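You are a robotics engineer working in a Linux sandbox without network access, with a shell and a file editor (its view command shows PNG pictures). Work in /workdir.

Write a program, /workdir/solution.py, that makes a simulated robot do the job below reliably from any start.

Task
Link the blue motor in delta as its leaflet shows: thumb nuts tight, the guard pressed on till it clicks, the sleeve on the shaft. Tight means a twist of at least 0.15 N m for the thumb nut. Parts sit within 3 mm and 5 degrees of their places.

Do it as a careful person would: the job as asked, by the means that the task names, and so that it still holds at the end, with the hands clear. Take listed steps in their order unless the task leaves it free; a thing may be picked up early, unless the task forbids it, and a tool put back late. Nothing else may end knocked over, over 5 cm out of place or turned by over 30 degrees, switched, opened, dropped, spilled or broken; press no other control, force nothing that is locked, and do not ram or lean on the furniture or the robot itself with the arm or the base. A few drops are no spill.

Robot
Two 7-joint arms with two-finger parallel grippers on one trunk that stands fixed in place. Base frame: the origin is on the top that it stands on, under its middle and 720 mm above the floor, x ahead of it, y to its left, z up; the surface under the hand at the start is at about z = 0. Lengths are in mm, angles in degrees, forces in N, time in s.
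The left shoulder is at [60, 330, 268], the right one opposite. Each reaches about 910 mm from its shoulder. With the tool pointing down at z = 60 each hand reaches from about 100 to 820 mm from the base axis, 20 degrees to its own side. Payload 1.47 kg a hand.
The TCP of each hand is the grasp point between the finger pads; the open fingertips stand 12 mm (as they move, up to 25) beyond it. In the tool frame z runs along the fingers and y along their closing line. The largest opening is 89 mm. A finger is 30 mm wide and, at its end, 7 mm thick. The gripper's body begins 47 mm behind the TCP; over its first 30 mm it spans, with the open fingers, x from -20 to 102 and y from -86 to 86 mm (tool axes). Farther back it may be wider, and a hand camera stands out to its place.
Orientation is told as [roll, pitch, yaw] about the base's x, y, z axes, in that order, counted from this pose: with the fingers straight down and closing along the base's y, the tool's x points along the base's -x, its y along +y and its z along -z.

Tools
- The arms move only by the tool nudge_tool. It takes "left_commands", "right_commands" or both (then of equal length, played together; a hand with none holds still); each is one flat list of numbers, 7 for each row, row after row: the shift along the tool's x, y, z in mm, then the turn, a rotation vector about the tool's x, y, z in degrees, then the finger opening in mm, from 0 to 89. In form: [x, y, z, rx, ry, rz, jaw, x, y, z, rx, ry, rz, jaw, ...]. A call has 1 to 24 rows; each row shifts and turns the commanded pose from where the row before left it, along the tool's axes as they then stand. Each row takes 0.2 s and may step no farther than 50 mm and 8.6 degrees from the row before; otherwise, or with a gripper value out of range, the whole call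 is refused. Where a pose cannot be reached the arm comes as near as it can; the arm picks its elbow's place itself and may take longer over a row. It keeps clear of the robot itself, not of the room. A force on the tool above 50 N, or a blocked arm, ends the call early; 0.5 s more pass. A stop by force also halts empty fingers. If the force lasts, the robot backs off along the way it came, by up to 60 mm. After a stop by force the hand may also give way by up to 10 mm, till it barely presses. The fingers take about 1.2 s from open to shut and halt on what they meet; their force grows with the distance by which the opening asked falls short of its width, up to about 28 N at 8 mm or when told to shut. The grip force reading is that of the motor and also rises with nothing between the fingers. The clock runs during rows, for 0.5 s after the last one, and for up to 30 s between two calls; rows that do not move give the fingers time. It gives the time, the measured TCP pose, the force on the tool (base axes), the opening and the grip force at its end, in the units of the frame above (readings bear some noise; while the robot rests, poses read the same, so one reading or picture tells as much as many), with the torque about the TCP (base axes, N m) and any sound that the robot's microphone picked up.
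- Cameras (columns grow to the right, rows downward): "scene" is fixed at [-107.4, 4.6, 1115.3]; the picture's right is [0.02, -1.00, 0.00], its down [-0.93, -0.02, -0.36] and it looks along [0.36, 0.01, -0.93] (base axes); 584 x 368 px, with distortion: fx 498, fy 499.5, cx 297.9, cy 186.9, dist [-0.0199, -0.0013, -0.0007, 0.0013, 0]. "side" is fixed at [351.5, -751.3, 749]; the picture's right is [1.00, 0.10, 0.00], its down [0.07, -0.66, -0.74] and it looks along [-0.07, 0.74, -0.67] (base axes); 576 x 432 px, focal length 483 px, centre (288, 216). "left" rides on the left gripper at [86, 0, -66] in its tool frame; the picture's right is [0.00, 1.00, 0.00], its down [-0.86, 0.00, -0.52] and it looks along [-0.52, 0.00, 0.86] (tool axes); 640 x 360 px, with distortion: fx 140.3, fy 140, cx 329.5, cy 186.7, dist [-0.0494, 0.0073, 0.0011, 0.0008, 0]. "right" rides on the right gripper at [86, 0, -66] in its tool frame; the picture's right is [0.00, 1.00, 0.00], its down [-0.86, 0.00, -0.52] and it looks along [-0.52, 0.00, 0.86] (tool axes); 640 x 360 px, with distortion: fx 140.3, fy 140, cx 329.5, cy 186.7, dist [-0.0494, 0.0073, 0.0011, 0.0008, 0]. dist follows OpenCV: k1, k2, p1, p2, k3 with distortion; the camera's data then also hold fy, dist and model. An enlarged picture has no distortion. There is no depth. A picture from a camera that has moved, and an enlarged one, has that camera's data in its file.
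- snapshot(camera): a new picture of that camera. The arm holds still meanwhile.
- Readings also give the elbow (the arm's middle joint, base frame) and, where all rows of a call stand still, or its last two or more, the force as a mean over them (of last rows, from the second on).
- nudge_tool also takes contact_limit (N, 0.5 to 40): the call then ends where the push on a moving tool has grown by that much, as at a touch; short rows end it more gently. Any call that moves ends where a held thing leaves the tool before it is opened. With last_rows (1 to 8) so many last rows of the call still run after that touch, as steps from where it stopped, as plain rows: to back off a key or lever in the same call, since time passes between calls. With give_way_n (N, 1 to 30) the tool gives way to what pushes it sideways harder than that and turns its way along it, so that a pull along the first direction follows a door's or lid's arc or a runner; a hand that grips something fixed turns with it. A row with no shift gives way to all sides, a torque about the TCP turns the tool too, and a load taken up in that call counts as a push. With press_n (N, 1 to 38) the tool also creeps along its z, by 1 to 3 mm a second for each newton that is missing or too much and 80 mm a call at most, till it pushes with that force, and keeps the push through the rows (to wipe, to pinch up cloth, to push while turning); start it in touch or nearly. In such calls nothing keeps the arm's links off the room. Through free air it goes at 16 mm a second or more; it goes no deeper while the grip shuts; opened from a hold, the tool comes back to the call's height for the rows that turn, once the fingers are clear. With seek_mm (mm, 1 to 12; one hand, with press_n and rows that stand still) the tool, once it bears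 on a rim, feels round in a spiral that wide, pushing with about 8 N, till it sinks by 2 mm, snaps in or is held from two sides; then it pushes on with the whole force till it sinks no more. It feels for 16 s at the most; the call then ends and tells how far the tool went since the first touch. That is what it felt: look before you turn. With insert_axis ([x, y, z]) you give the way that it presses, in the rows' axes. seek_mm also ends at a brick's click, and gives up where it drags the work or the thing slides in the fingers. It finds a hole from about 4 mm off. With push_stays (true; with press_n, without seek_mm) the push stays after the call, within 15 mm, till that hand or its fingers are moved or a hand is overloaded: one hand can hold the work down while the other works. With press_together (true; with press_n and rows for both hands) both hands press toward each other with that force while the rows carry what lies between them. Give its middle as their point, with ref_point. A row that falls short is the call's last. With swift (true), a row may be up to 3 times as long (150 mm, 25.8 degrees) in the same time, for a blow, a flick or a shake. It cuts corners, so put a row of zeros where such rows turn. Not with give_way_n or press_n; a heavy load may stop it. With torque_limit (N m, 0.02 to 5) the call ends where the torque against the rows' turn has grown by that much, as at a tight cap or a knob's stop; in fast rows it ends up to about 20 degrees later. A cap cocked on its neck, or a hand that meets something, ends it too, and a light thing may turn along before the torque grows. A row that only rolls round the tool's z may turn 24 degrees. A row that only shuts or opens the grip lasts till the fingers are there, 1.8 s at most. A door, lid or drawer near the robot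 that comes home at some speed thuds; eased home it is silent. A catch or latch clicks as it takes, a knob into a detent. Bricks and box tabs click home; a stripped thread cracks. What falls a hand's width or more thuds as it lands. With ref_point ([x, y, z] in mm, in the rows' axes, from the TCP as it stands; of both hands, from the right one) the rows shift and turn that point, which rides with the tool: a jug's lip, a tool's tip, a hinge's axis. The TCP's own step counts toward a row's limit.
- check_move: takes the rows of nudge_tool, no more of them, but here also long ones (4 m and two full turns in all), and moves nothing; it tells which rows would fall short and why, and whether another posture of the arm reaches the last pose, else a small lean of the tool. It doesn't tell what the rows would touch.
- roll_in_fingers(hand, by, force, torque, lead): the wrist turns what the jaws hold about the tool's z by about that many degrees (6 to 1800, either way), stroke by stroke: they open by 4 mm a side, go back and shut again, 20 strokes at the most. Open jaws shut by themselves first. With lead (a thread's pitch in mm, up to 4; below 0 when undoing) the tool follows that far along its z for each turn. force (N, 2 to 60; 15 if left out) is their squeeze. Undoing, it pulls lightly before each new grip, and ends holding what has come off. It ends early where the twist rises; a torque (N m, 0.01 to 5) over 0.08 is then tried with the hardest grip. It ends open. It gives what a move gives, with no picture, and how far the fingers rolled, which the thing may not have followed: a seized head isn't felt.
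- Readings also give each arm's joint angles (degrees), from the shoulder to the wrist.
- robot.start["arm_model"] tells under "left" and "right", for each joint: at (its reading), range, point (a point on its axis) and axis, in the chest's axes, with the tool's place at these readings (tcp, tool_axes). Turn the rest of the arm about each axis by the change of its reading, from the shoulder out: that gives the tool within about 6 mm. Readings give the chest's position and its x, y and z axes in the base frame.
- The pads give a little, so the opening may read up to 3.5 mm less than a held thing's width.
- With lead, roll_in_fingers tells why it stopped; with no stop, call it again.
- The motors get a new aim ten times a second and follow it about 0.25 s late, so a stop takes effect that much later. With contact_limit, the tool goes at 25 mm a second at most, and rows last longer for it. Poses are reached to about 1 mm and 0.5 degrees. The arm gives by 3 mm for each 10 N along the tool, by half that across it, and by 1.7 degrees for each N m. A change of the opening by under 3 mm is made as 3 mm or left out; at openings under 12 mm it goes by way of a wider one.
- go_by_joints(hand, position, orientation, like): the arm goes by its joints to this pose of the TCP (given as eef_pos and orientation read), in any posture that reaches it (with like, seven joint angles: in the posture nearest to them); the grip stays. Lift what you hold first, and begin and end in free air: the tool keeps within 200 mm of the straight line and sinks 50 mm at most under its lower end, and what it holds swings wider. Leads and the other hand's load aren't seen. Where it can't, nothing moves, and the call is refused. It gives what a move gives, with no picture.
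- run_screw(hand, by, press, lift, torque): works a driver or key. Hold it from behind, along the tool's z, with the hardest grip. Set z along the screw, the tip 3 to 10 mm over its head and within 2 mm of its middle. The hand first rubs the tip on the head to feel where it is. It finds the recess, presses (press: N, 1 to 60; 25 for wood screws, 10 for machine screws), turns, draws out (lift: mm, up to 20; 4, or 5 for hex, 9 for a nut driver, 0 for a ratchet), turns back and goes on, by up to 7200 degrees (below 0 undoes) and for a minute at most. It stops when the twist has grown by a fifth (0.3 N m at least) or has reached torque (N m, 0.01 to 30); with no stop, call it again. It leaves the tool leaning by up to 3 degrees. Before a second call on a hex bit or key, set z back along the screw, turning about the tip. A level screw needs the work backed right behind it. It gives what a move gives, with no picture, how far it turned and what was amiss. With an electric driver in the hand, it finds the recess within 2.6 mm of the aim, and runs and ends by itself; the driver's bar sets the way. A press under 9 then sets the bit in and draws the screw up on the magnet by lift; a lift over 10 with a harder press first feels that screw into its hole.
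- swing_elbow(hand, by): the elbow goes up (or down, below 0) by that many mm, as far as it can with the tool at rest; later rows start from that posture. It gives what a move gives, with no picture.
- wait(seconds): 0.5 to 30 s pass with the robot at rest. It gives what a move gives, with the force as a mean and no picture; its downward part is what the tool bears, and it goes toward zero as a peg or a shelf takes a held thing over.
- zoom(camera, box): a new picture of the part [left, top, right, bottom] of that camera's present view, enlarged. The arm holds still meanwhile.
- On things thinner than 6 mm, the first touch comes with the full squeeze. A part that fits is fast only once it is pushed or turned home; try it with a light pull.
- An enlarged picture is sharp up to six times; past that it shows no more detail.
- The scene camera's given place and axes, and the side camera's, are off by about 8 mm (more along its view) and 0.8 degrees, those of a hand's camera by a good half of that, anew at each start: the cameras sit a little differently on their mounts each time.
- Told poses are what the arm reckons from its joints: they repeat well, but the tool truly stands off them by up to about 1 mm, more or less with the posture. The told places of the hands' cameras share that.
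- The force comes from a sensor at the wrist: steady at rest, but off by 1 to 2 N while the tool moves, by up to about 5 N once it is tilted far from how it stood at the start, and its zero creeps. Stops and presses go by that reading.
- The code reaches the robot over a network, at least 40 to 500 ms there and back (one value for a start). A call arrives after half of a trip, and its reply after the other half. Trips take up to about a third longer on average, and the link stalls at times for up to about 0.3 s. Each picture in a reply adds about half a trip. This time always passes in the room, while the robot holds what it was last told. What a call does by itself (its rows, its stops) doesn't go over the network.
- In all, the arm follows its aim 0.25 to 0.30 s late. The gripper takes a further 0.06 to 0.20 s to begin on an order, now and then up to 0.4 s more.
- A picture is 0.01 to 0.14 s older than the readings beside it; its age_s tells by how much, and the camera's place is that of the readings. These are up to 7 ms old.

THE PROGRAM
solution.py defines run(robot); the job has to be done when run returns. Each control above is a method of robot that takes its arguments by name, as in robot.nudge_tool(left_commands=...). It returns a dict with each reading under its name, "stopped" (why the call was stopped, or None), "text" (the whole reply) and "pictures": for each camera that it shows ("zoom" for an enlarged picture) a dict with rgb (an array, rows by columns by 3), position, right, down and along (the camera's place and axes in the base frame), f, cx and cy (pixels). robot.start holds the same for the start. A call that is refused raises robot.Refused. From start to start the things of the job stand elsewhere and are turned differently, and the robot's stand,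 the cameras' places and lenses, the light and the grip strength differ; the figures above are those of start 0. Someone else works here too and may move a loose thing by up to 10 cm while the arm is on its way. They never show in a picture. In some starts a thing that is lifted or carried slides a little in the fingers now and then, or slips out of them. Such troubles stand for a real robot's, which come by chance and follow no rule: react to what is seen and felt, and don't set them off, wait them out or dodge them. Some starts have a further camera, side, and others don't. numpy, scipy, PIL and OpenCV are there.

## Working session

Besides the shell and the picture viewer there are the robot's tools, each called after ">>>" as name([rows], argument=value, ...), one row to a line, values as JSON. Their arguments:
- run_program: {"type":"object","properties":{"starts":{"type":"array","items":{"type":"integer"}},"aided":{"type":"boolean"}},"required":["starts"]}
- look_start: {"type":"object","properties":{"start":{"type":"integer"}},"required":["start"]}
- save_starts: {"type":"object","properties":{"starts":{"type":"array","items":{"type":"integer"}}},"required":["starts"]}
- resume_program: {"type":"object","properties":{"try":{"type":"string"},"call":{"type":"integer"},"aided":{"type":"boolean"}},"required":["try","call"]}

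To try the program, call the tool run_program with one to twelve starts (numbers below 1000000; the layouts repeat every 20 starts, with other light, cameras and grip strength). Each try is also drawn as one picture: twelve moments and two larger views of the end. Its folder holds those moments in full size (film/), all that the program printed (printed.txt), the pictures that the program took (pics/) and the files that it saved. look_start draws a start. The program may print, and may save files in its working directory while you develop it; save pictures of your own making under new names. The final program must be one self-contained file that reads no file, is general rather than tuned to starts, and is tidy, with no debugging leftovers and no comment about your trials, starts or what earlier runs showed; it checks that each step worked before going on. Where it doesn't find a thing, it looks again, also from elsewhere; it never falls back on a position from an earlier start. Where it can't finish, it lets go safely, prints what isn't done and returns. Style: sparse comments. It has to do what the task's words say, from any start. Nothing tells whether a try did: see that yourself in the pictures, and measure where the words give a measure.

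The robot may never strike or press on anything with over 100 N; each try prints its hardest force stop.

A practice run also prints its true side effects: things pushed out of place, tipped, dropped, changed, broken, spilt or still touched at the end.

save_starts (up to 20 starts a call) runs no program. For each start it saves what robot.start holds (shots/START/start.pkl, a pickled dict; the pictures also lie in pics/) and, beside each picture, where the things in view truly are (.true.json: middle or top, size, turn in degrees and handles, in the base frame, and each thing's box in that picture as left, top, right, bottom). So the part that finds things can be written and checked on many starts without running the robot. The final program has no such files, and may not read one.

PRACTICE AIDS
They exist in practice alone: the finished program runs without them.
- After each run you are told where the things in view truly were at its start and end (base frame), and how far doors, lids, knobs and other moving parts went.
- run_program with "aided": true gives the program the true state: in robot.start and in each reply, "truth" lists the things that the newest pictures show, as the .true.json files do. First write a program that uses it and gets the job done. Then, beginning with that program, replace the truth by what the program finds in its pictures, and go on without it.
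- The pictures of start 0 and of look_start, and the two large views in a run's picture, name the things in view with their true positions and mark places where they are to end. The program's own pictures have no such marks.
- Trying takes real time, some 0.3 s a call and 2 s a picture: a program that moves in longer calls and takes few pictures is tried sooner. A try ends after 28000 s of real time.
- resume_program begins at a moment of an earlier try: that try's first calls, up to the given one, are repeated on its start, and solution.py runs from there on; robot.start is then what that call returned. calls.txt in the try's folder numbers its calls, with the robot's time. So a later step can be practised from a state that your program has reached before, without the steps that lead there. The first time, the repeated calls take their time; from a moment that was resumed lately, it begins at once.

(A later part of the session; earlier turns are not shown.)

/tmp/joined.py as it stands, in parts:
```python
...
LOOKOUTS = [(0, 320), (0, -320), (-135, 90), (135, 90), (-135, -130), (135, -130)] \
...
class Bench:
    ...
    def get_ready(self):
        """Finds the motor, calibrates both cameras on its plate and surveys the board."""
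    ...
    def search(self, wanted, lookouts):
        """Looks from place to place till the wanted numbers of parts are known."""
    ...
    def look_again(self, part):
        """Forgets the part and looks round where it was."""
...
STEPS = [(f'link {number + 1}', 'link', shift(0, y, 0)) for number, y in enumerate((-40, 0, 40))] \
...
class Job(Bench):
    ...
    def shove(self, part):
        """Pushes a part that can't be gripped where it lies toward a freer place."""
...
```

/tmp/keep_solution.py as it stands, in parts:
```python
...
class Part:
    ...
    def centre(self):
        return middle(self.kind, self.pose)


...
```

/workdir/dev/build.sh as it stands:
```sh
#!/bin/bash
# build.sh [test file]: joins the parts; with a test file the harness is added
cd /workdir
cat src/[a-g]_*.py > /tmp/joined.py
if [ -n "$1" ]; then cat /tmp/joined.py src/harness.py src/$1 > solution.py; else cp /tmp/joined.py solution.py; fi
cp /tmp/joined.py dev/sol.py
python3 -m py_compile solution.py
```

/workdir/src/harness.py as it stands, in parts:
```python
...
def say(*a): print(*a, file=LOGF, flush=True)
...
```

```bash
cd /workdir; cat > src/t_shove.py <<'EOF'

def _work(job):
    job.get_ready()
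    job.search(collections.Counter(kind for _, kind, _ in STEPS), LOOKOUTS[2:6])
    nuts = sorted((p for p in job.parts if p.kind == 'nut'), key=lambda p: (abs(p.tilt - 90) > 30, norm((p.centre - job.motor[:3, 3])[:2])))
    links = sorted((p for p in job.parts if p.kind == 'link'), key=lambda p: norm((p.centre - job.motor[:3, 3])[:2]))
    for part in (nuts[0], links[0]):
        before = part.centre.copy()
        job.shove(part)
        job.look_again(part)
        now = min((p for p in job.parts if p.kind == part.kind), key=lambda p: norm(p.centre - before))
        say('SHOVED', part.kind, before, part.tilt, '->', now.centre, now.tilt)
        print('shoved', part.kind, before.round(), round(part.tilt), '->', now.centre.round(), round(now.tilt))
Job.work = _work
EOF
dev/build.sh t_shove.py; cat src/d_arm.py
```

```text
# ---------------------------------------------------------------- arms

MOUNT = frame((86, 0, -66.7), np.c_[Y, [-0.856, 0, -0.517], [-0.517, 0, 0.856]])
DOWN = np.diag([-1, 1, -1])
WRIST = (0, 0, -247)
FOREARM = (0, 0.2, 0.4)
GIVE = np.array([0.15, 0.15, 0.3])
TRAVEL_Z = 280
HEIGHTS = (0, 130, 180, 215, 245, TRAVEL_Z)
TUCKED = (-29, 0, 132, 0, 77)
# How strongly each joint is drawn to zero, so that the elbow stays up and the wrist straight.
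NEAT = np.array([0, 0, 0.003, 0, 0.001, 0, 0])


def stages(first, last, step):
    """Postures from the first to the last, about that many degrees apart."""
    return np.linspace(first, last, int(max(abs(last - first) / (1, 1, 1, 1, 1, 1, 4)) / step) + 2)


class Chain:
    """An arm's joints, to foresee its postures."""

    def __init__(self, model, chest):
        self.home, self.points = np.array(model['at']), apply(chest, model['point'])
        self.axes = np.array(model['axis']) @ chest[:3, :3].T
        self.tool = chest @ frame(model['tcp'], np.transpose(model['tool_axes']))
        self.low, self.high = np.transpose(model['range']) + np.outer((1, -1), (9, 9, 9, 3, 9, 9, 9))

    def place(self, joints):
        """The tool's pose, and a point and the axis of each joint."""
        moved, points, axes = np.eye(4), [], []
        for point, axis, degrees in zip(self.points, self.axes, joints - self.home):
            points.append(apply(moved, point))
            axes.append(moved[:3, :3] @ axis)
            moved = moved @ frame(point) @ turn(axis, degrees) @ frame(-point)
        return moved @ self.tool, np.array(points), np.array(axes)

    def forearm(self, joints):
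        elbow, wrist = self.place(joints)[1][3:5]
        return wrist + np.outer(FOREARM, elbow - wrist)

    def solve(self, pose, joints, neat=0 * NEAT, limited=True):
        """Joint angles near these that reach the pose, or None."""
        for _ in range(50):
            tool, points, axes = self.place(joints)
            miss = np.r_[(pose - tool)[:3, 3], 5 * rotvec(pose @ inv(tool))]
            slopes = np.c_[np.radians(np.cross(axes, tool[:3, 3] - points)), 5 * axes]
            beyond = (joints - np.clip(joints, self.low, self.high)) * limited
            stiff = 0.002 + 0.02 * norm(miss) + neat + 2 * (beyond != 0)
            step = np.linalg.solve(slopes @ slopes.T + np.diag(stiff),
                                   slopes @ miss - neat * joints - 2 * beyond)
            joints = joints + step / max(1, np.abs(step).max() / 25)
            if np.abs(step).max() < 0.3:
                break
        return joints if norm(miss) < 4 and np.abs(beyond).max() < 2.5 else None

    def follow(self, joints, start, goal):
        """The joint angles after a straight move without a turn, or None."""
        for t in np.linspace(0, 1, int(gap(start, goal) / 50) + 2)[1:]:
            if joints is not None:
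                joints = self.solve(frame(t * (goal - start)[:3, 3]) @ start, joints)
        return joints

    def postures(self, pose):
        """Ways to reach the pose with the elbow up, the neatest first."""
        found, out = [], heading(apply(pose, WRIST) - self.points[0])
        base, roll = self.axes[0, 2] * np.array([out, wrap(out - bearing(pose))])
        for aside, bend in itertools.product((25, -25), (50, -40)):
            joints = self.solve(pose, np.array([base, 0, aside, 130, 0, bend, roll]), limited=False)
            if joints is not None:
                joints[::2] = wrap(joints[::2])
                joints = self.solve(pose, joints, NEAT)
            if joints is not None and all(np.abs(joints - other).max() > 20 for other in found):
                found.append(joints)
        return sorted(found, key=lambda joints: NEAT @ joints ** 2)


class Arm:
    """One arm; `pose` is where its tool reads to be, `aim` where it is commanded."""

    def __init__(self, robot, name):
        self.robot, self.name = robot, name
        self.side = 1 if name == 'left' else -1
        self.shoulder = np.array([60, 330 * self.side, 268.0])
        self.chain = Chain(robot.start['arm_model'][name], frame(
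            robot.start['chest position'], np.transpose(robot.start['chest axes'])))
        self.mount, self.white = MOUNT, np.ones(3, np.float32)
        self.lens = View(robot.start['pictures'][name])
        self.read(robot.start)
        self.aim, self.jaw, self.rest = self.pose, self.opening, self.force
        self.adrift = self.touching = self.parked = False
        self.grasp = None

    def read(self, reply):
        def reading(key):
            return np.array(reply[f'{self.name}_{key}'], float)
        axes = Rotation.from_euler('xyz', reading('orientation'), degrees=True).as_matrix()
        self.pose = frame(reading('eef_pos'), axes @ DOWN)
        self.force, self.twist = reading('force'), reading('ft_torque')[2]
        self.opening, self.joints = float(reading('opening')), reading('joint angles')
        self.wound = self.side * self.joints[6]
        self.stopped, self.heard = reply.get('stopped'), str(reply.get('heard') or '')
        self.reply = reply

    def commands(self, rows):
        return {f'{self.name}_commands': [float(value) for row in rows for value in row]}

    def rows(self, way, step=48, degrees=8.4):
        rows, pose = [], self.aim
        for goal in way:
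            change = inv(pose) @ goal
            count = int(max(norm(change[:3, 3]) / step, norm(rotvec(change)) / degrees) + 0.999)
            stride, spin = (goal - pose)[:3, 3] / max(count, 1), rotvec(change) / max(count, 1)
            for _ in range(count):
                rows.append([*(pose[:3, :3].T @ stride), *spin, self.jaw])
                pose = frame(stride) @ pose @ turn(spin)
        return rows or [[0] * 6 + [self.jaw]]

    def play(self, rows, **options):
        """Runs rows and keeps track of the commanded pose; false if they were cut short."""
        for first in range(0, len(rows), 24):
            chunk = rows[first:first + 24]
            self.read(self.robot.nudge_tool(**self.commands(chunk), **options))
            for row in chunk:
                self.aim = self.aim @ frame(row[:3]) @ turn(row[3:6])
            miss = inv(self.aim) @ self.pose
            load = self.pose[:3, :3].T @ (self.force - self.rest)
            short = 0
            if self.stopped or 'press_n' in options:
                self.aim, self.adrift = self.pose @ frame(-GIVE * load), True
            elif norm(load) < 4 or not self.touching:
                short = norm(miss[:3, 3]) - 6 * self.adrift
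                gain = 1 if self.adrift or short > 3 else 0.3
                self.aim = self.aim @ frame(gain * miss[:3, 3]) @ turn(rotvec(miss), gain)
                self.adrift = False
            if self.stopped or short > 6:
                return False
            if not self.touching:
                self.rest = self.force
        return True

    def move(self, *way, step=48, **options):
        return self.play(self.rows(way, step), **options)

    def touch(self, goal, limit=6, step=3):
        """Goes slowly and stops at a touch; true if it got there."""
        self.touching = True
        return self.move(goal, step=step, contact_limit=limit)

    def press(self, way, force, seconds=1, rock=0.0, pivot=0 * Z, **options):
        """Pushes that way, rocking to and fro by so many degrees about the pivot meanwhile."""
        self.touching = True
        axis = [float(value) for value in self.pose[:3, :3].T @ way]
        turns = np.diff(rock * np.sin(np.linspace(0, 2 * np.pi, 5 * seconds + 1)))
        self.play([[*(pivot - apply(turn(Y, by), pivot)), 0, by, 0, self.jaw] for by in turns],
                  press_n=force, insert_axis=axis, **options)

    def ease(self):
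        """Takes the push off without moving what is touched."""
        if gap(self.aim, self.pose) > 1.2:
            self.move(self.pose, step=4)

    def pulls_free(self, goal):
        """Draws the held part back with a light pull; false if it is fast."""
        self.ease()
        return self.touch(goal, 9, 4) or self.opening < 9

    def leave(self, *way):
        done = self.move(*way, step=20)
        self.touching, self.rest = False, self.force
        return done

    def grip(self, jaw):
        self.jaw = jaw
        return self.play([[0] * 6 + [jaw]])

    def roll(self, degrees, rate=24, sink=0.0, **options):
        count = max(1, int(abs(degrees) / rate + 0.99))
        return self.play([[0, 0, sink / count, 0, 0, degrees / count, self.jaw]] * count, **options)

    def go_by_joints(self, postures, goal, step=75):
        """Goes through the postures, the last being that of the goal; splits a refused leg."""
        stops = [joints for first, last in zip(postures, postures[1:])
                 for joints in stages(first, last, step)[1:]]
        for joints in stops:
            pose = goal if joints is stops[-1] else self.chain.place(joints)[0]
            orientation = Rotation.from_matrix(pose[:3, :3] @ DOWN).as_euler('xyz', degrees=True)
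            try:
                self.read(self.robot.go_by_joints(
                    hand=self.name, position=pose[:3, 3].tolist(),
                    orientation=orientation.tolist(), like=joints.tolist()))
            except self.robot.Refused:
                if step < 10 or not self.go_by_joints([self.joints, joints], pose, step / 3):
                    return False
            self.aim, self.adrift, self.rest = self.pose, True, self.force
            if self.stopped:
                return False
        return True

    def stretch(self, pose):
        return norm(apply(pose, WRIST) - self.shoulder)

    def holds(self, width):
        return width - 5 < self.opening < width + 4

    def objection(self, way):
        """What the robot finds amiss with a straight way through these poses, if anything."""
        try:
            reply = self.robot.check_move(**self.commands(self.rows(way, 1000, 170)))
        except self.robot.Refused as refusal:
            return str(refusal)
        return str(reply.get(f'{self.name} hand would fall short') or '')

    def reaches(self, way):
        return not self.objection(way)

    def winding(self, pose):
        """The camera's bearing from the way out of the shoulder; the wrist ends near 180."""
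        return wrap(bearing(pose) - heading(pose[:3, 3] - self.shoulder))

    def comfort(self, pose):
        """A rough cost of going to that pose, infinite where it is out of reach."""
        stretch = self.stretch(pose)
        if not 176 < stretch < 730:
            return np.inf
        away = norm(rotvec(inv(self.pose) @ pose)) + gap(self.pose, pose) / 4
        beyond = max(0, -self.side * pose[1, 3] - 40)
        other = norm((apply(pose, WRIST) - self.shoulder * (1, -1, 1))[:2])
        return (max(0, 270 - stretch) + max(0, stretch - 600) + beyond) / 150 + stretch / 3000 \
            + (max(0, 220 - stretch) + max(0, 280 - other)) / 20 \
            + (self.winding(pose) / 170) ** 4 + 0.25 * away / (away + 40) + 0.2 * self.parked

    def lifts(self, pose, joints):
        """The pose raised to each height of travel that the arm reaches, with its posture."""
        for height in sorted({max(height, pose[2, 3]) for height in HEIGHTS}):
            raised = shift(z=height - pose[2, 3]) @ pose
            joints, pose = self.chain.follow(joints, pose, raised), raised
            if joints is not None:
                yield raised, joints

    def routes(self, posture, goal):
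        """Ways to the goal's posture, lowest first: two poses to lift to, and postures between."""
        found = []
        for (start, first), (end, last) in itertools.product(self.lifts(self.aim, self.joints),
                                                             self.lifts(goal, posture)):
            height = (start[2, 3] + end[2, 3]) / 2
            found.append((height, start, end, [first, last]))
            found.append((height + 60, start, end, [first, None, last]))
        for _, start, end, postures in sorted(found, key=lambda route: route[0]):
            if len(postures) == 3:
                base, *_, roll = (postures[0] + postures[2]) / 2
                tucked = np.array([base, *TUCKED, roll])
                high = self.chain.place(tucked)[0]
                low = shift(z=min(0, max(start[2, 3], end[2, 3]) + 15 - high[2, 3])) @ high
                postures[1] = self.chain.follow(tucked, high, low)
            if postures[1] is not None:
                yield start, end, postures

    def zoom(self, point, span):
        """A picture of about that many mm from top to bottom round the point."""
        local = apply(inv(self.pose @ self.mount), point)
        size = np.array(self.lens.rgb.shape[1::-1])
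        half = size / np.clip(size[1] * norm(local) / self.lens.focal[1] / span, 1.5, 6) / 2
        centre = np.clip(self.lens.pixels(local), half, size - half)
        box = [int(round(edge)) for edge in (*(centre - half), *(centre + half))]
        reply = self.robot.zoom(camera=self.name, box=box)
        return View(reply['pictures']['zoom'], self, self.pose)
```

>>> run_program(starts=[2,14,10], aided=true)

```text
start 2: the program ran to its end; ended at 225 s after 185 calls; force stops 0; side effects: none; picture: runs/032_start2/film.png
truly, at the start (base frame, mm): blue strap link middle [235.0, -44.0, 15.0], turned 118.0 degrees; blue strap link middle [373.0, 278.0, 15.0], turned -96.0 degrees; blue strap link middle [296.0, 235.0, 15.0], turned -90.0 degrees; shaft sleeve middle [296.0, -312.0, 21.0], turned 86.0 degrees; thumb nut middle [250.0, -113.0, 21.0], turned 12.0 degrees; thumb nut middle [581.0, -289.0, 10.0], turned 53.0 degrees; thumb nut middle [419.0, -318.0, 21.0], turned 95.0 degrees; thumb nut middle [465.0, -65.0, 21.0], turned 155.0 degrees; thumb nut middle [374.0, -288.0, 21.0], turned 103.0 degrees; thumb nut middle [480.0, -397.0, 21.0], turned -16.0 degrees; clear guard middle [410.0, 185.0, 39.0], turned -90.0 degrees; blue motor middle [353.0, -48.0, 89.0], turned -90.0 degrees; spares board middle [422.0, -300.0, 705.0], turned -90.0 degrees; links middle [430.0, -222.0, 717.0], turned 0.0 degrees; motor leaflet middle [621.0, -7.0, 133.0], turned -87.0 degrees; motor kit board middle [358.0, -50.0, 7.0], turned -90.0 degrees
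truly, at the end (base frame, mm): blue strap link middle [230.0, -38.0, 15.0], turned 108.0 degrees; blue strap link middle [373.0, 278.0, 15.0], turned -96.0 degrees; blue strap link middle [296.0, 235.0, 15.0], turned -90.0 degrees; shaft sleeve middle [296.0, -312.0, 21.0], turned 80.0 degrees; thumb nut middle [250.0, -113.0, 21.0], turned 12.0 degrees; thumb nut middle [589.0, -286.0, 10.0], turned 57.0 degrees; thumb nut middle [419.0, -318.0, 21.0], turned 95.0 degrees; thumb nut middle [465.0, -65.0, 21.0], turned 155.0 degrees; thumb nut middle [374.0, -288.0, 21.0], turned 103.0 degrees; thumb nut middle [480.0, -397.0, 21.0], turned -16.0 degrees; clear guard middle [410.0, 185.0, 39.0], turned -90.0 degrees
shoved nut [ 580. -289.   10.] 90 -> [ 588. -287.   10.] 90
shoved link [235. -45.  15.] 0 -> [231. -39.  15.] 0
Not done: link 1, link 2, link 3, thumb nut 1, thumb nut 2, thumb nut 3, thumb nut 4, thumb nut 5, thumb nut 6, guard, shaft sleeve

start 14: the program ran to its end; ended at 260 s after 172 calls; force stops 0; side effects: none; picture: runs/032_start14/film.png
truly, at the start (base frame, mm): blue strap link middle [361.0, -43.0, 15.0], turned 112.0 degrees; blue strap link middle [316.0, 173.0, 14.0], turned 1.0 degrees; blue strap link middle [303.0, 109.0, 15.0], turned -112.0 degrees; shaft sleeve middle [296.0, -462.0, 21.0], turned 87.0 degrees; thumb nut middle [333.0, -424.0, 21.0], turned 163.0 degrees; thumb nut middle [458.0, -490.0, 21.0], turned -13.0 degrees; thumb nut middle [255.0, -273.0, 21.0], turned -153.0 degrees; thumb nut middle [511.0, -152.0, 10.0], turned -73.0 degrees; thumb nut middle [256.0, -350.0, 21.0], turned 93.0 degrees; thumb nut middle [329.0, -568.0, 21.0], turned 98.0 degrees; clear guard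 middle [437.0, 122.0, 39.0], turned 138.0 degrees; blue motor middle [353.0, -198.0, 89.0], turned -90.0 degrees; motor kit board middle [358.0, -200.0, 7.0], turned -90.0 degrees
truly, at the end (base frame, mm): blue strap link middle [327.0, -38.0, 15.0], turned 107.0 degrees; blue strap link middle [316.0, 173.0, 14.0], turned 1.0 degrees; blue strap link middle [303.0, 109.0, 15.0], turned -112.0 degrees; shaft sleeve middle [296.0, -462.0, 21.0], turned 78.0 degrees; thumb nut middle [333.0, -424.0, 21.0], turned 163.0 degrees; thumb nut middle [458.0, -490.0, 21.0], turned -13.0 degrees; thumb nut middle [255.0, -273.0, 21.0], turned -153.0 degrees; thumb nut middle [513.0, -167.0, 10.0], turned -22.0 degrees; thumb nut middle [256.0, -350.0, 21.0], turned 93.0 degrees; thumb nut middle [329.0, -568.0, 21.0], turned 98.0 degrees; clear guard middle [437.0, 122.0, 39.0], turned 138.0 degrees
shoved nut [ 512. -153.   11.] 90 -> [ 515. -166.   10.] 73
shoved link [362. -43.  15.] 0 -> [328. -37.  15.] 0
Not done: link 1, link 2, link 3, thumb nut 1, thumb nut 2, thumb nut 3, thumb nut 4, thumb nut 5, thumb nut 6, guard, shaft sleeve

start 10: the program ran to its end; ended at 249 s after 203 calls; force stops 0; side effects: none; picture: runs/032_start10/film.png
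truly, at the start (base frame, mm): blue strap link middle [217.0, 231.0, 15.0], turned -73.0 degrees; blue strap link middle [142.0, 111.0, 15.0], turned 166.0 degrees; blue strap link middle [196.0, 285.0, 15.0], turned -90.0 degrees; shaft sleeve middle [196.0, -263.0, 21.0], turned 88.0 degrees; thumb nut middle [227.0, -158.0, 21.0], turned 113.0 degrees; thumb nut middle [226.0, -381.0, 12.0], turned -142.0 degrees; thumb nut middle [180.0, -149.0, 21.0], turned -179.0 degrees; thumb nut middle [350.0, 43.0, 21.0], turned -54.0 degrees; thumb nut middle [302.0, -314.0, 21.0], turned 88.0 degrees; thumb nut middle [408.0, -390.0, 10.0], turned 45.0 degrees; clear guard middle [317.0, 282.0, 39.0], turned -93.0 degrees; motor leaflet middle [527.0, -26.0, 133.0], turned -90.0 degrees; blue motor middle [253.0, 2.0, 89.0], turned -90.0 degrees; motor kit board middle [258.0, 0.0, 7.0], turned -90.0 degrees
truly, at the end (base frame, mm): blue strap link middle [217.0, 231.0, 15.0], turned -73.0 degrees; blue strap link middle [113.0, 118.0, 6.0], turned 173.0 degrees; blue strap link middle [196.0, 285.0, 15.0], turned -90.0 degrees; shaft sleeve middle [196.0, -263.0, 21.0], turned 78.0 degrees; thumb nut middle [227.0, -158.0, 21.0], turned 113.0 degrees; thumb nut middle [226.0, -381.0, 12.0], turned -142.0 degrees; thumb nut middle [180.0, -149.0, 21.0], turned -179.0 degrees; thumb nut middle [350.0, 43.0, 21.0], turned -54.0 degrees; thumb nut middle [302.0, -314.0, 21.0], turned 88.0 degrees; thumb nut middle [443.0, -385.0, 10.0], turned -16.0 degrees; clear guard middle [317.0, 282.0, 39.0], turned -93.0 degrees
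shoved nut [ 408. -390.   11.] 90 -> [ 444. -385.   11.] 90
shoved link [143. 110.  15.] 0 -> [114. 117.   6.] 0
Not done: link 1, link 2, link 3, thumb nut 1, thumb nut 2, thumb nut 3, thumb nut 4, thumb nut 5, thumb nut 6, guard, shaft sleeve
```

```bash
cd /workdir; cp -r src src_bak_032; dev/build.sh t_full.py
```

```text
(no output)
```

>>> run_program(starts=[208,220,221,222,223,224,225,226,227,229,231,232], aided=true)

```text
start 208: the program ran to its end; ended at 1510 s after 892 calls; force stops 0; side effects: none; picture: runs/033_start208/film.png
truly, at the start (base frame, mm): blue strap link middle [254.0, 360.0, 15.0], turned -169.0 degrees; blue strap link middle [217.0, 229.0, 15.0], turned 7.0 degrees; blue strap link middle [196.0, 285.0, 15.0], turned -90.0 degrees; shaft sleeve middle [196.0, -263.0, 21.0], turned 88.0 degrees; thumb nut middle [371.0, -353.0, 21.0], turned -43.0 degrees; thumb nut middle [288.0, -399.0, 10.0], turned -9.0 degrees; thumb nut middle [241.0, -395.0, 10.0], turned -2.0 degrees; thumb nut middle [293.0, -165.0, 21.0], turned 144.0 degrees; thumb nut middle [325.0, -331.0, 21.0], turned -91.0 degrees; thumb nut middle [279.0, -249.0, 21.0], turned -70.0 degrees; clear guard middle [310.0, 235.0, 39.0], turned -90.0 degrees; blue motor middle [253.0, 2.0, 89.0], turned -90.0 degrees; motor leaflet middle [516.0, 22.0, 133.0], turned -86.0 degrees; spares board middle [322.0, -250.0, 705.0], turned -90.0 degrees; links middle [330.0, -172.0, 717.0], turned 0.0 degrees; motor kit board middle [258.0, 0.0, 7.0], turned -90.0 degrees
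truly, at the end (base frame, mm): blue strap link middle [253.0, -28.0, 160.0], turned -91.0 degrees; blue strap link middle [253.0, 12.0, 160.0], turned -91.0 degrees; blue strap link middle [253.0, 52.0, 160.0], turned -90.0 degrees; shaft sleeve middle [252.0, -106.0, 77.0], turned 0.0 degrees; thumb nut middle [273.0, -28.0, 168.0], turned -39.0 degrees; thumb nut middle [233.0, 53.0, 168.0], turned -168.0 degrees; thumb nut middle [273.0, 52.0, 168.0], turned -120.0 degrees; thumb nut middle [233.0, -27.0, 168.0], turned 175.0 degrees; thumb nut middle [273.0, 12.0, 168.0], turned -84.0 degrees; thumb nut middle [233.0, 13.0, 168.0], turned -67.0 degrees; clear guard middle [253.0, 13.0, 179.0], turned -90.0 degrees
Done: the motor is linked in delta, with guard and sleeve on.

start 220: the program ran to its end; ended at 1307 s after 846 calls; force stops 0; side effects: none; picture: runs/033_start220/film.png
truly, at the start (base frame, mm): blue strap link middle [236.0, -18.0, 15.0], turned -163.0 degrees; blue strap link middle [370.0, 404.0, 15.0], turned 176.0 degrees; blue strap link middle [296.0, 335.0, 15.0], turned -90.0 degrees; shaft sleeve middle [296.0, -213.0, 21.0], turned 89.0 degrees; thumb nut middle [232.0, 81.0, 21.0], turned -162.0 degrees; thumb nut middle [401.0, -308.0, 21.0], turned -60.0 degrees; thumb nut middle [503.0, -328.0, 12.0], turned -35.0 degrees; thumb nut middle [483.0, -156.0, 21.0], turned 115.0 degrees; thumb nut middle [360.0, -128.0, 21.0], turned -83.0 degrees; thumb nut middle [333.0, -317.0, 21.0], turned -107.0 degrees; clear guard middle [410.0, 285.0, 39.0], turned -90.0 degrees; blue motor middle [353.0, 52.0, 89.0], turned -90.0 degrees; motor kit board middle [358.0, 50.0, 7.0], turned -90.0 degrees
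truly, at the end (base frame, mm): blue strap link middle [353.0, 103.0, 160.0], turned -90.0 degrees; blue strap link middle [353.0, 23.0, 160.0], turned 90.0 degrees; blue strap link middle [353.0, 63.0, 160.0], turned -90.0 degrees; shaft sleeve middle [353.0, -56.0, 77.0], turned 4.0 degrees; thumb nut middle [373.0, 23.0, 168.0], turned -96.0 degrees; thumb nut middle [373.0, 63.0, 168.0], turned -21.0 degrees; thumb nut middle [333.0, 23.0, 168.0], turned -12.0 degrees; thumb nut middle [333.0, 63.0, 168.0], turned 106.0 degrees; thumb nut middle [333.0, 103.0, 168.0], turned -78.0 degrees; thumb nut middle [373.0, 103.0, 168.0], turned -69.0 degrees; clear guard middle [353.0, 63.0, 179.0], turned -90.0 degrees
Done: the motor is linked in delta, with guard and sleeve on.

start 221: the program ran to its end; ended at 1308 s after 848 calls; force stops 0; side effects: none; picture: runs/033_start221/film.png
truly, at the start (base frame, mm): blue strap link middle [242.0, 0.0, 15.0], turned -124.0 degrees; blue strap link middle [379.0, 351.0, 15.0], turned 82.0 degrees; blue strap link middle [296.0, 285.0, 15.0], turned -90.0 degrees; shaft sleeve middle [296.0, -262.0, 21.0], turned 87.0 degrees; thumb nut middle [457.0, -295.0, 21.0], turned 113.0 degrees; thumb nut middle [371.0, -369.0, 21.0], turned 164.0 degrees; thumb nut middle [326.0, -157.0, 21.0], turned 127.0 degrees; thumb nut middle [476.0, 15.0, 21.0], turned 79.0 degrees; thumb nut middle [346.0, -271.0, 21.0], turned 175.0 degrees; thumb nut middle [428.0, -369.0, 21.0], turned 30.0 degrees; clear guard middle [452.0, 244.0, 39.0], turned -105.0 degrees; blue motor middle [353.0, 2.0, 89.0], turned -90.0 degrees; motor leaflet middle [620.0, -61.0, 133.0], turned -90.0 degrees; motor kit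 board middle [358.0, 0.0, 7.0], turned -90.0 degrees
truly, at the end (base frame, mm): blue strap link middle [354.0, 54.0, 160.0], turned 89.0 degrees; blue strap link middle [353.0, -25.0, 160.0], turned 89.0 degrees; blue strap link middle [353.0, 15.0, 160.0], turned -90.0 degrees; shaft sleeve middle [353.0, -104.0, 77.0], turned 0.0 degrees; thumb nut middle [373.0, 15.0, 168.0], turned 101.0 degrees; thumb nut middle [373.0, 55.0, 168.0], turned 143.0 degrees; thumb nut middle [333.0, 15.0, 168.0], turned 106.0 degrees; thumb nut middle [373.0, -25.0, 168.0], turned 71.0 degrees; thumb nut middle [333.0, 55.0, 168.0], turned -165.0 degrees; thumb nut middle [333.0, -25.0, 168.0], turned 42.0 degrees; clear guard middle [353.0, 15.0, 179.0], turned -90.0 degrees
Done: the motor is linked in delta, with guard and sleeve on.

start 222: the program ran to its end; ended at 1216 s after 907 calls; force stops 0; side effects: none; picture: runs/033_start222/film.png
truly, at the start (base frame, mm): blue strap link middle [235.0, -44.0, 15.0], turned 118.0 degrees; blue strap link middle [373.0, 278.0, 15.0], turned -96.0 degrees; blue strap link middle [296.0, 235.0, 15.0], turned -90.0 degrees; shaft sleeve middle [296.0, -312.0, 21.0], turned 86.0 degrees; thumb nut middle [250.0, -113.0, 21.0], turned 12.0 degrees; thumb nut middle [581.0, -289.0, 10.0], turned 53.0 degrees; thumb nut middle [419.0, -318.0, 21.0], turned 95.0 degrees; thumb nut middle [465.0, -65.0, 21.0], turned 155.0 degrees; thumb nut middle [374.0, -288.0, 21.0], turned 103.0 degrees; thumb nut middle [480.0, -397.0, 21.0], turned -16.0 degrees; clear guard middle [410.0, 185.0, 39.0], turned -90.0 degrees; blue motor middle [353.0, -48.0, 89.0], turned -90.0 degrees; motor kit board middle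 [358.0, -50.0, 7.0], turned -90.0 degrees; motor leaflet middle [621.0, -7.0, 133.0], turned -87.0 degrees
truly, at the end (base frame, mm): blue strap link middle [353.0, -35.0, 160.0], turned -90.0 degrees; blue strap link middle [353.0, 4.0, 160.0], turned -90.0 degrees; blue strap link middle [353.0, -75.0, 160.0], turned -90.0 degrees; shaft sleeve middle [352.0, -154.0, 77.0], turned 0.0 degrees; thumb nut middle [333.0, -75.0, 168.0], turned -62.0 degrees; thumb nut middle [333.0, 5.0, 168.0], turned -36.0 degrees; thumb nut middle [333.0, -35.0, 168.0], turned 103.0 degrees; thumb nut middle [373.0, -35.0, 168.0], turned 148.0 degrees; thumb nut middle [373.0, 5.0, 168.0], turned 101.0 degrees; thumb nut middle [373.0, -75.0, 168.0], turned 15.0 degrees; clear guard middle [353.0, -35.0, 179.0], turned -90.0 degrees
Done: the motor is linked in delta, with guard and sleeve on.

start 223: the program ran to its end; ended at 1636 s after 1026 calls; force stops 0; side effects: none; picture: runs/033_start223/film.png
truly, at the start (base frame, mm): blue strap link middle [237.0, 131.0, 15.0], turned -6.0 degrees; blue strap link middle [246.0, 40.0, 15.0], turned 17.0 degrees; blue strap link middle [296.0, 285.0, 15.0], turned -90.0 degrees; shaft sleeve middle [296.0, -263.0, 21.0], turned 87.0 degrees; thumb nut middle [249.0, -103.0, 21.0], turned 144.0 degrees; thumb nut middle [379.0, -212.0, 21.0], turned -14.0 degrees; thumb nut middle [445.0, -282.0, 21.0], turned -21.0 degrees; thumb nut middle [453.0, 113.0, 21.0], turned -28.0 degrees; thumb nut middle [324.0, -337.0, 21.0], turned -10.0 degrees; thumb nut middle [354.0, -427.0, 10.0], turned 68.0 degrees; clear guard middle [410.0, 235.0, 39.0], turned -90.0 degrees; blue motor middle [353.0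, 2.0, 89.0], turned -90.0 degrees; spares board middle [422.0, -250.0, 705.0], turned -90.0 degrees; links middle [430.0, -172.0, 717.0], turned 0.0 degrees; fuses middle [430.0, -250.0, 717.0], turned 0.0 degrees; motor kit board middle [358.0, 0.0, 7.0], turned -90.0 degrees
truly, at the end (base frame, mm): blue strap link middle [354.0, 16.0, 160.0], turned 90.0 degrees; blue strap link middle [354.0, 55.0, 160.0], turned 90.0 degrees; blue strap link middle [354.0, -25.0, 160.0], turned -90.0 degrees; shaft sleeve middle [353.0, -103.0, 77.0], turned 0.0 degrees; thumb nut middle [373.0, -25.0, 168.0], turned 154.0 degrees; thumb nut middle [334.0, 15.0, 168.0], turned 15.0 degrees; thumb nut middle [333.0, -25.0, 168.0], turned -25.0 degrees; thumb nut middle [374.0, 55.0, 168.0], turned -89.0 degrees; thumb nut middle [374.0, 15.0, 168.0], turned -20.0 degrees; thumb nut middle [334.0, 55.0, 168.0], turned -177.0 degrees; clear guard middle [354.0, 15.0, 179.0], turned -90.0 degrees
Done: the motor is linked in delta, with guard and sleeve on.

start 224: the program ran to its end; ended at 1151 s after 894 calls; force stops 0; side effects: none; picture: runs/033_start224/film.png
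truly, at the start (base frame, mm): blue strap link middle [144.0, -39.0, 15.0], turned 124.0 degrees; blue strap link middle [123.0, 89.0, 12.0], turned -22.0 degrees; blue strap link middle [196.0, 285.0, 15.0], turned -90.0 degrees; shaft sleeve middle [196.0, -263.0, 21.0], turned 88.0 degrees; thumb nut middle [277.0, -181.0, 21.0], turned -154.0 degrees; thumb nut middle [149.0, 28.0, 21.0], turned -41.0 degrees; thumb nut middle [199.0, -160.0, 21.0], turned 172.0 degrees; thumb nut middle [404.0, -182.0, 12.0], turned 118.0 degrees; thumb nut middle [372.0, -369.0, 21.0], turned -96.0 degrees; thumb nut middle [117.0, -156.0, 12.0], turned -128.0 degrees; clear guard middle [311.0, 258.0, 39.0], turned 113.0 degrees; blue motor middle [253.0, 2.0, 89.0], turned -90.0 degrees; motor leaflet middle [528.0, 0.0, 133.0], turned -90.0 degrees; motor kit board middle [258.0, 0.0, 7.0], turned -90.0 degrees; spares board middle [322.0, -250.0, 705.0], turned -90.0 degrees
truly, at the end (base frame, mm): blue strap link middle [252.0, -27.0, 160.0], turned -91.0 degrees; blue strap link middle [253.0, 13.0, 160.0], turned -91.0 degrees; blue strap link middle [254.0, 54.0, 160.0], turned -91.0 degrees; shaft sleeve middle [252.0, -105.0, 77.0], turned 0.0 degrees; thumb nut middle [273.0, 53.0, 168.0], turned -154.0 degrees; thumb nut middle [273.0, -27.0, 168.0], turned 39.0 degrees; thumb nut middle [273.0, 13.0, 168.0], turned 156.0 degrees; thumb nut middle [233.0, 13.0, 168.0], turned 172.0 degrees; thumb nut middle [233.0, -27.0, 168.0], turned -70.0 degrees; thumb nut middle [233.0, 53.0, 168.0], turned -116.0 degrees; clear guard middle [253.0, 13.0, 179.0], turned 90.0 degrees
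Done: the motor is linked in delta, with guard and sleeve on.

start 225: the program ran to its end; ended at 1144 s after 887 calls; force stops 0; side effects: none; picture: runs/033_start225/film.png
truly, at the start (base frame, mm): blue strap link middle [288.0, 132.0, 15.0], turned -21.0 degrees; blue strap link middle [219.0, 282.0, 15.0], turned 36.0 degrees; blue strap link middle [196.0, 235.0, 15.0], turned -90.0 degrees; shaft sleeve middle [196.0, -313.0, 21.0], turned 88.0 degrees; thumb nut middle [379.0, -412.0, 21.0], turned -127.0 degrees; thumb nut middle [237.0, -270.0, 21.0], turned 167.0 degrees; thumb nut middle [138.0, -155.0, 21.0], turned 87.0 degrees; thumb nut middle [368.0, -126.0, 21.0], turned 162.0 degrees; thumb nut middle [306.0, -328.0, 21.0], turned -22.0 degrees; thumb nut middle [251.0, -433.0, 12.0], turned -178.0 degrees; clear guard middle [363.0, 236.0, 39.0], turned -176.0 degrees; motor leaflet middle [517.0, -120.0, 133.0], turned -86.0 degrees; blue motor middle [253.0, -48.0, 89.0], turned -90.0 degrees; motor kit board middle [258.0, -50.0, 7.0], turned -90.0 degrees; links middle [330.0, -222.0, 717.0], turned 0.0 degrees; spares board middle [322.0, -300.0, 705.0], turned -90.0 degrees
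truly, at the end (base frame, mm): blue strap link middle [253.0, -75.0, 160.0], turned -91.0 degrees; blue strap link middle [254.0, -35.0, 160.0], turned 90.0 degrees; blue strap link middle [254.0, 5.0, 160.0], turned -91.0 degrees; shaft sleeve middle [253.0, -154.0, 77.0], turned 0.0 degrees; thumb nut middle [273.0, -75.0, 168.0], turned -109.0 degrees; thumb nut middle [234.0, 5.0, 168.0], turned 152.0 degrees; thumb nut middle [233.0, -75.0, 168.0], turned 91.0 degrees; thumb nut middle [273.0, -35.0, 168.0], turned -142.0 degrees; thumb nut middle [274.0, 5.0, 168.0], turned 51.0 degrees; thumb nut middle [233.0, -35.0, 168.0], turned -72.0 degrees; clear guard middle [253.0, -35.0, 179.0], turned 90.0 degrees
Done: the motor is linked in delta, with guard and sleeve on.

start 226: the program ran to its end; ended at 1545 s after 1118 calls; force stops 0; side effects: none; picture: runs/033_start226/film.png
truly, at the start (base frame, mm): blue strap link middle [133.0, 69.0, 15.0], turned 160.0 degrees; blue strap link middle [203.0, 326.0, 13.0], turned -155.0 degrees; blue strap link middle [196.0, 235.0, 15.0], turned -90.0 degrees; shaft sleeve middle [196.0, -313.0, 21.0], turned 89.0 degrees; thumb nut middle [132.0, -219.0, 21.0], turned 179.0 degrees; thumb nut middle [131.0, -184.0, 21.0], turned 92.0 degrees; thumb nut middle [246.0, -276.0, 21.0], turned -179.0 degrees; thumb nut middle [403.0, -178.0, 12.0], turned 97.0 degrees; thumb nut middle [259.0, -373.0, 21.0], turned 66.0 degrees; thumb nut middle [208.0, -204.0, 21.0], turned -178.0 degrees; clear guard middle [324.0, 225.0, 39.0], turned 39.0 degrees; motor leaflet middle [529.0, -9.0, 133.0], turned -90.0 degrees; blue motor middle [253.0, -48.0, 89.0], turned -90.0 degrees; motor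 kit board middle [258.0, -50.0, 7.0], turned -90.0 degrees
truly, at the end (base frame, mm): blue strap link middle [253.0, 5.0, 160.0], turned -91.0 degrees; blue strap link middle [254.0, -35.0, 160.0], turned -90.0 degrees; blue strap link middle [254.0, -75.0, 160.0], turned -90.0 degrees; shaft sleeve middle [253.0, -153.0, 77.0], turned 0.0 degrees; thumb nut middle [233.0, -35.0, 168.0], turned 172.0 degrees; thumb nut middle [273.0, -35.0, 168.0], turned 97.0 degrees; thumb nut middle [233.0, 5.0, 168.0], turned 163.0 degrees; thumb nut middle [273.0, -75.0, 168.0], turned 56.0 degrees; thumb nut middle [273.0, 5.0, 168.0], turned 52.0 degrees; thumb nut middle [233.0, -75.0, 168.0], turned 179.0 degrees; clear guard middle [253.0, -35.0, 179.0], turned 90.0 degrees
Done: the motor is linked in delta, with guard and sleeve on.

start 227: the program ran to its end; ended at 1552 s after 994 calls; force stops 0; side effects: none; picture: runs/033_start227/film.png
truly, at the start (base frame, mm): blue strap link middle [172.0, 142.0, 13.0], turned 60.0 degrees; blue strap link middle [170.0, 223.0, 8.0], turned 180.0 degrees; blue strap link middle [203.0, 467.0, 15.0], turned 119.0 degrees; shaft sleeve middle [246.0, -163.0, 21.0], turned 86.0 degrees; thumb nut middle [429.0, -159.0, 21.0], turned -32.0 degrees; thumb nut middle [297.0, -88.0, 21.0], turned -122.0 degrees; thumb nut middle [297.0, -45.0, 21.0], turned 171.0 degrees; thumb nut middle [396.0, -90.0, 21.0], turned 74.0 degrees; thumb nut middle [338.0, -94.0, 21.0], turned 117.0 degrees; thumb nut middle [330.0, -227.0, 21.0], turned 28.0 degrees; clear guard middle [376.0, 351.0, 39.0], turned 35.0 degrees; motor leaflet middle [567.0, 115.0, 133.0], turned -90.0 degrees; blue motor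 middle [303.0, 102.0, 89.0], turned -90.0 degrees; motor kit board middle [308.0, 100.0, 7.0], turned -90.0 degrees
truly, at the end (base frame, mm): blue strap link middle [304.0, 113.0, 160.0], turned -90.0 degrees; blue strap link middle [303.0, 153.0, 160.0], turned -90.0 degrees; blue strap link middle [304.0, 73.0, 160.0], turned 89.0 degrees; shaft sleeve middle [304.0, -6.0, 77.0], turned 0.0 degrees; thumb nut middle [284.0, 73.0, 168.0], turned -56.0 degrees; thumb nut middle [283.0, 113.0, 168.0], turned -129.0 degrees; thumb nut middle [283.0, 153.0, 168.0], turned 160.0 degrees; thumb nut middle [323.0, 113.0, 168.0], turned 90.0 degrees; thumb nut middle [323.0, 153.0, 168.0], turned 117.0 degrees; thumb nut middle [324.0, 73.0, 168.0], turned 32.0 degrees; clear guard middle [303.0, 113.0, 179.0], turned -90.0 degrees
Done: the motor is linked in delta, with guard and sleeve on.

start 229: the program ran to its end; ended at 1576 s after 1198 calls; force stops 0; side effects: none; picture: runs/033_start229/film.png
truly, at the start (base frame, mm): blue strap link middle [218.0, 287.0, 15.0], turned -1.0 degrees; blue strap link middle [129.0, 23.0, 15.0], turned -13.0 degrees; blue strap link middle [196.0, 235.0, 15.0], turned -90.0 degrees; shaft sleeve middle [196.0, -313.0, 21.0], turned 88.0 degrees; thumb nut middle [144.0, -146.0, 21.0], turned 173.0 degrees; thumb nut middle [237.0, -400.0, 21.0], turned -89.0 degrees; thumb nut middle [147.0, -201.0, 21.0], turned -43.0 degrees; thumb nut middle [419.0, 54.0, 10.0], turned -95.0 degrees; thumb nut middle [218.0, -200.0, 21.0], turned 144.0 degrees; thumb nut middle [270.0, -232.0, 21.0], turned -153.0 degrees; clear guard middle [323.0, 214.0, 39.0], turned 5.0 degrees; motor leaflet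 middle [528.0, -50.0, 133.0], turned -90.0 degrees; blue motor middle [253.0, -48.0, 89.0], turned -90.0 degrees; motor kit board middle [258.0, -50.0, 7.0], turned -90.0 degrees
truly, at the end (base frame, mm): blue strap link middle [253.0, -36.0, 160.0], turned 89.0 degrees; blue strap link middle [254.0, 4.0, 160.0], turned -92.0 degrees; blue strap link middle [252.0, -76.0, 160.0], turned -91.0 degrees; shaft sleeve middle [251.0, -154.0, 77.0], turned -1.0 degrees; thumb nut middle [272.0, -36.0, 168.0], turned 123.0 degrees; thumb nut middle [233.0, 4.0, 168.0], turned -46.0 degrees; thumb nut middle [232.0, -36.0, 168.0], turned -41.0 degrees; thumb nut middle [273.0, 4.0, 168.0], turned 13.0 degrees; thumb nut middle [232.0, -76.0, 168.0], turned 143.0 degrees; thumb nut middle [272.0, -76.0, 168.0], turned -134.0 degrees; clear guard middle [252.0, -36.0, 179.0], turned -91.0 degrees
Done: the motor is linked in delta, with guard and sleeve on.

start 231: the program ran to its end; ended at 1202 s after 924 calls; force stops 0; side effects: none; picture: runs/033_start231/film.png
truly, at the start (base frame, mm): blue strap link middle [169.0, 73.0, 11.0], turned 27.0 degrees; blue strap link middle [256.0, 120.0, 15.0], turned 26.0 degrees; blue strap link middle [246.0, 235.0, 15.0], turned -90.0 degrees; shaft sleeve middle [246.0, -313.0, 21.0], turned 88.0 degrees; thumb nut middle [207.0, -77.0, 21.0], turned 77.0 degrees; thumb nut middle [275.0, -358.0, 21.0], turned 149.0 degrees; thumb nut middle [435.0, -313.0, 21.0], turned 91.0 degrees; thumb nut middle [383.0, -234.0, 21.0], turned -104.0 degrees; thumb nut middle [240.0, -220.0, 21.0], turned 113.0 degrees; thumb nut middle [181.0, -184.0, 21.0], turned 167.0 degrees; clear guard middle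 [387.0, 210.0, 39.0], turned -132.0 degrees; blue motor middle [303.0, -48.0, 89.0], turned -90.0 degrees; motor leaflet middle [579.0, -59.0, 133.0], turned -91.0 degrees; motor kit board middle [308.0, -50.0, 7.0], turned -90.0 degrees
truly, at the end (base frame, mm): blue strap link middle [304.0, -34.0, 160.0], turned 90.0 degrees; blue strap link middle [304.0, 6.0, 160.0], turned 90.0 degrees; blue strap link middle [304.0, -75.0, 160.0], turned -90.0 degrees; shaft sleeve middle [304.0, -153.0, 77.0], turned 180.0 degrees; thumb nut middle [284.0, -74.0, 168.0], turned -22.0 degrees; thumb nut middle [284.0, 6.0, 168.0], turned 148.0 degrees; thumb nut middle [324.0, -74.0, 168.0], turned 94.0 degrees; thumb nut middle [324.0, 6.0, 168.0], turned -79.0 degrees; thumb nut middle [284.0, -34.0, 168.0], turned 100.0 degrees; thumb nut middle [324.0, -34.0, 168.0], turned 148.0 degrees; clear guard middle [304.0, -34.0, 179.0], turned -90.0 degrees
Done: the motor is linked in delta, with guard and sleeve on.

start 232: the program ran to its end; ended at 1190 s after 872 calls; force stops 0; side effects: none; picture: runs/033_start232/film.png
truly, at the start (base frame, mm): blue strap link middle [236.0, -26.0, 15.0], turned 14.0 degrees; blue strap link middle [256.0, 164.0, 15.0], turned -83.0 degrees; blue strap link middle [295.0, 354.0, 15.0], turned -138.0 degrees; shaft sleeve middle [296.0, -263.0, 21.0], turned 88.0 degrees; thumb nut middle [351.0, -188.0, 21.0], turned 31.0 degrees; thumb nut middle [451.0, -361.0, 21.0], turned 162.0 degrees; thumb nut middle [499.0, -288.0, 12.0], turned -145.0 degrees; thumb nut middle [465.0, -89.0, 21.0], turned -43.0 degrees; thumb nut middle [230.0, -122.0, 21.0], turned -24.0 degrees; thumb nut middle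 [411.0, -329.0, 21.0], turned 169.0 degrees; clear guard middle [476.0, 302.0, 39.0], turned -31.0 degrees; blue motor middle [353.0, 2.0, 89.0], turned -90.0 degrees; motor kit board middle [358.0, 0.0, 7.0], turned -90.0 degrees; motor leaflet middle [628.0, 0.0, 133.0], turned -90.0 degrees
truly, at the end (base frame, mm): blue strap link middle [354.0, 55.0, 160.0], turned -90.0 degrees; blue strap link middle [354.0, 14.0, 160.0], turned -90.0 degrees; blue strap link middle [354.0, -26.0, 160.0], turned -90.0 degrees; shaft sleeve middle [354.0, -104.0, 77.0], turned 0.0 degrees; thumb nut middle [334.0, 55.0, 168.0], turned 25.0 degrees; thumb nut middle [334.0, 15.0, 168.0], turned 155.0 degrees; thumb nut middle [334.0, -25.0, 168.0], turned -159.0 degrees; thumb nut middle [374.0, -25.0, 168.0], turned -45.0 degrees; thumb nut middle [374.0, 15.0, 168.0], turned -10.0 degrees; thumb nut middle [374.0, 55.0, 168.0], turned -147.0 degrees; clear guard middle [354.0, 15.0, 179.0], turned -90.0 degrees
Done: the motor is linked in delta, with guard and sleeve on.
```

```bash
cd /workdir; for d in runs/033_start*; do echo "--- $d"; grep -n "WARN\|REFUSED\|leant\|held thing left\|Traceback\|END" $d/log.txt | cut -c1-170 | head -20; done
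```

```text
--- runs/033_start208
900:END real=2280 cpu=147
--- runs/033_start220
856:END real=2052 cpu=131
--- runs/033_start221
144:look_again WARN link [296.53 285.06  15.32]
163:recheck -> WARN gone
856:END real=2033 cpu=115
--- runs/033_start222
904:END real=2002 cpu=173
--- runs/033_start223
347:pick -> WARN
536:  #519 t=804.5 r n=4 [378.6, -212.6, 103.9] [-0.1, 0.1, -108.5] F [0.4, 0.3, -0.3] Tz -0.03 o 0.0 q 20 -13 0 153 0 40 -52 ez 565  {'stopped': 'stopped in row 4 (right
538:sight_held -> #519 WARN lost [-0.1 -0.  35.2] z[ 0.  0. -1.] x30.0 0.93
539:look_for_dropped WARN
547:pick -> WARN
726:look_again WARN nut [452.98 112.97  20.52]
736:recheck -> WARN gone
943:  #914 t=1477.1 l n=4 [409.5, 235.8, 135.3] [0.0, 0.0, 134.7] F [-0.4, -0.2, -1.3] Tz -0.01 o 0.0 q 15 -13 0 147 0 46 -30 ez 565  {'stopped': 'stopped in row 4 (left 
945:sight_held -> #914 WARN lost [-0.3  0.  66.4] z[-0. -0. -1.] x135.0 0.97
946:look_for_dropped WARN
949:pick -> WARN
1052:END real=2405 cpu=197
--- runs/033_start224
219:REFUSED go_by_joints it found no way there; nothing moved
222:REFUSED go_by_joints it found no way there; nothing moved
224:REFUSED go_by_joints it found no way there; nothing moved
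913:END real=1922 cpu=159
--- runs/033_start225
896:END real=1968 cpu=149
--- runs/033_start226
1005:  #969 t=1353.2 l n=0 [322.1, 109.0, 269.1] [-0.3, -0.3, 121.7] F [-0.5, 0.8, 0.0] Tz -0.02 o 0.0 q 40 -26 0 135 -0 71 -18 ez 554 {'like': '62 -12 0 121 0 71 31'} {'
1008:look_for_dropped WARN
1152:END real=2497 cpu=259
--- runs/033_start227
252:sight_held -> #259 WARN lost [-0.5  0.  27.7] z[-0. -0. -1.] x0.0 0.89
253:look_for_dropped WARN
255:pick -> WARN
504:pick -> WARN
767:look_again WARN nut [297.07 -44.66  20.72]
782:recheck -> WARN gone
1016:END real=2379 cpu=204
--- runs/033_start229
1210:REFUSED go_by_joints it found no way there; nothing moved
1212:REFUSED go_by_joints it found no way there; nothing moved
1214:REFUSED go_by_joints it found no way there; nothing moved
1237:END real=2536 cpu=336
--- runs/033_start231
179:  #193 t=206.3 l n=6 [540.3, 287.9, 37.3] [-0.1, -9.1, 135.1] F [0.0, 0.5, 0.2] Tz 0.01 o 0.0 q 7 24 -0 118 -8 45 -32 ez 515 {'contact_limit': 6} {'stopped': 'stopped
234:pick -> WARN
242:look_again WARN link [257.46 119.48  15.1 ]
267:recheck -> WARN gone
943:END real=2065 cpu=154
--- runs/033_start232
884:END real=1980 cpu=132
```

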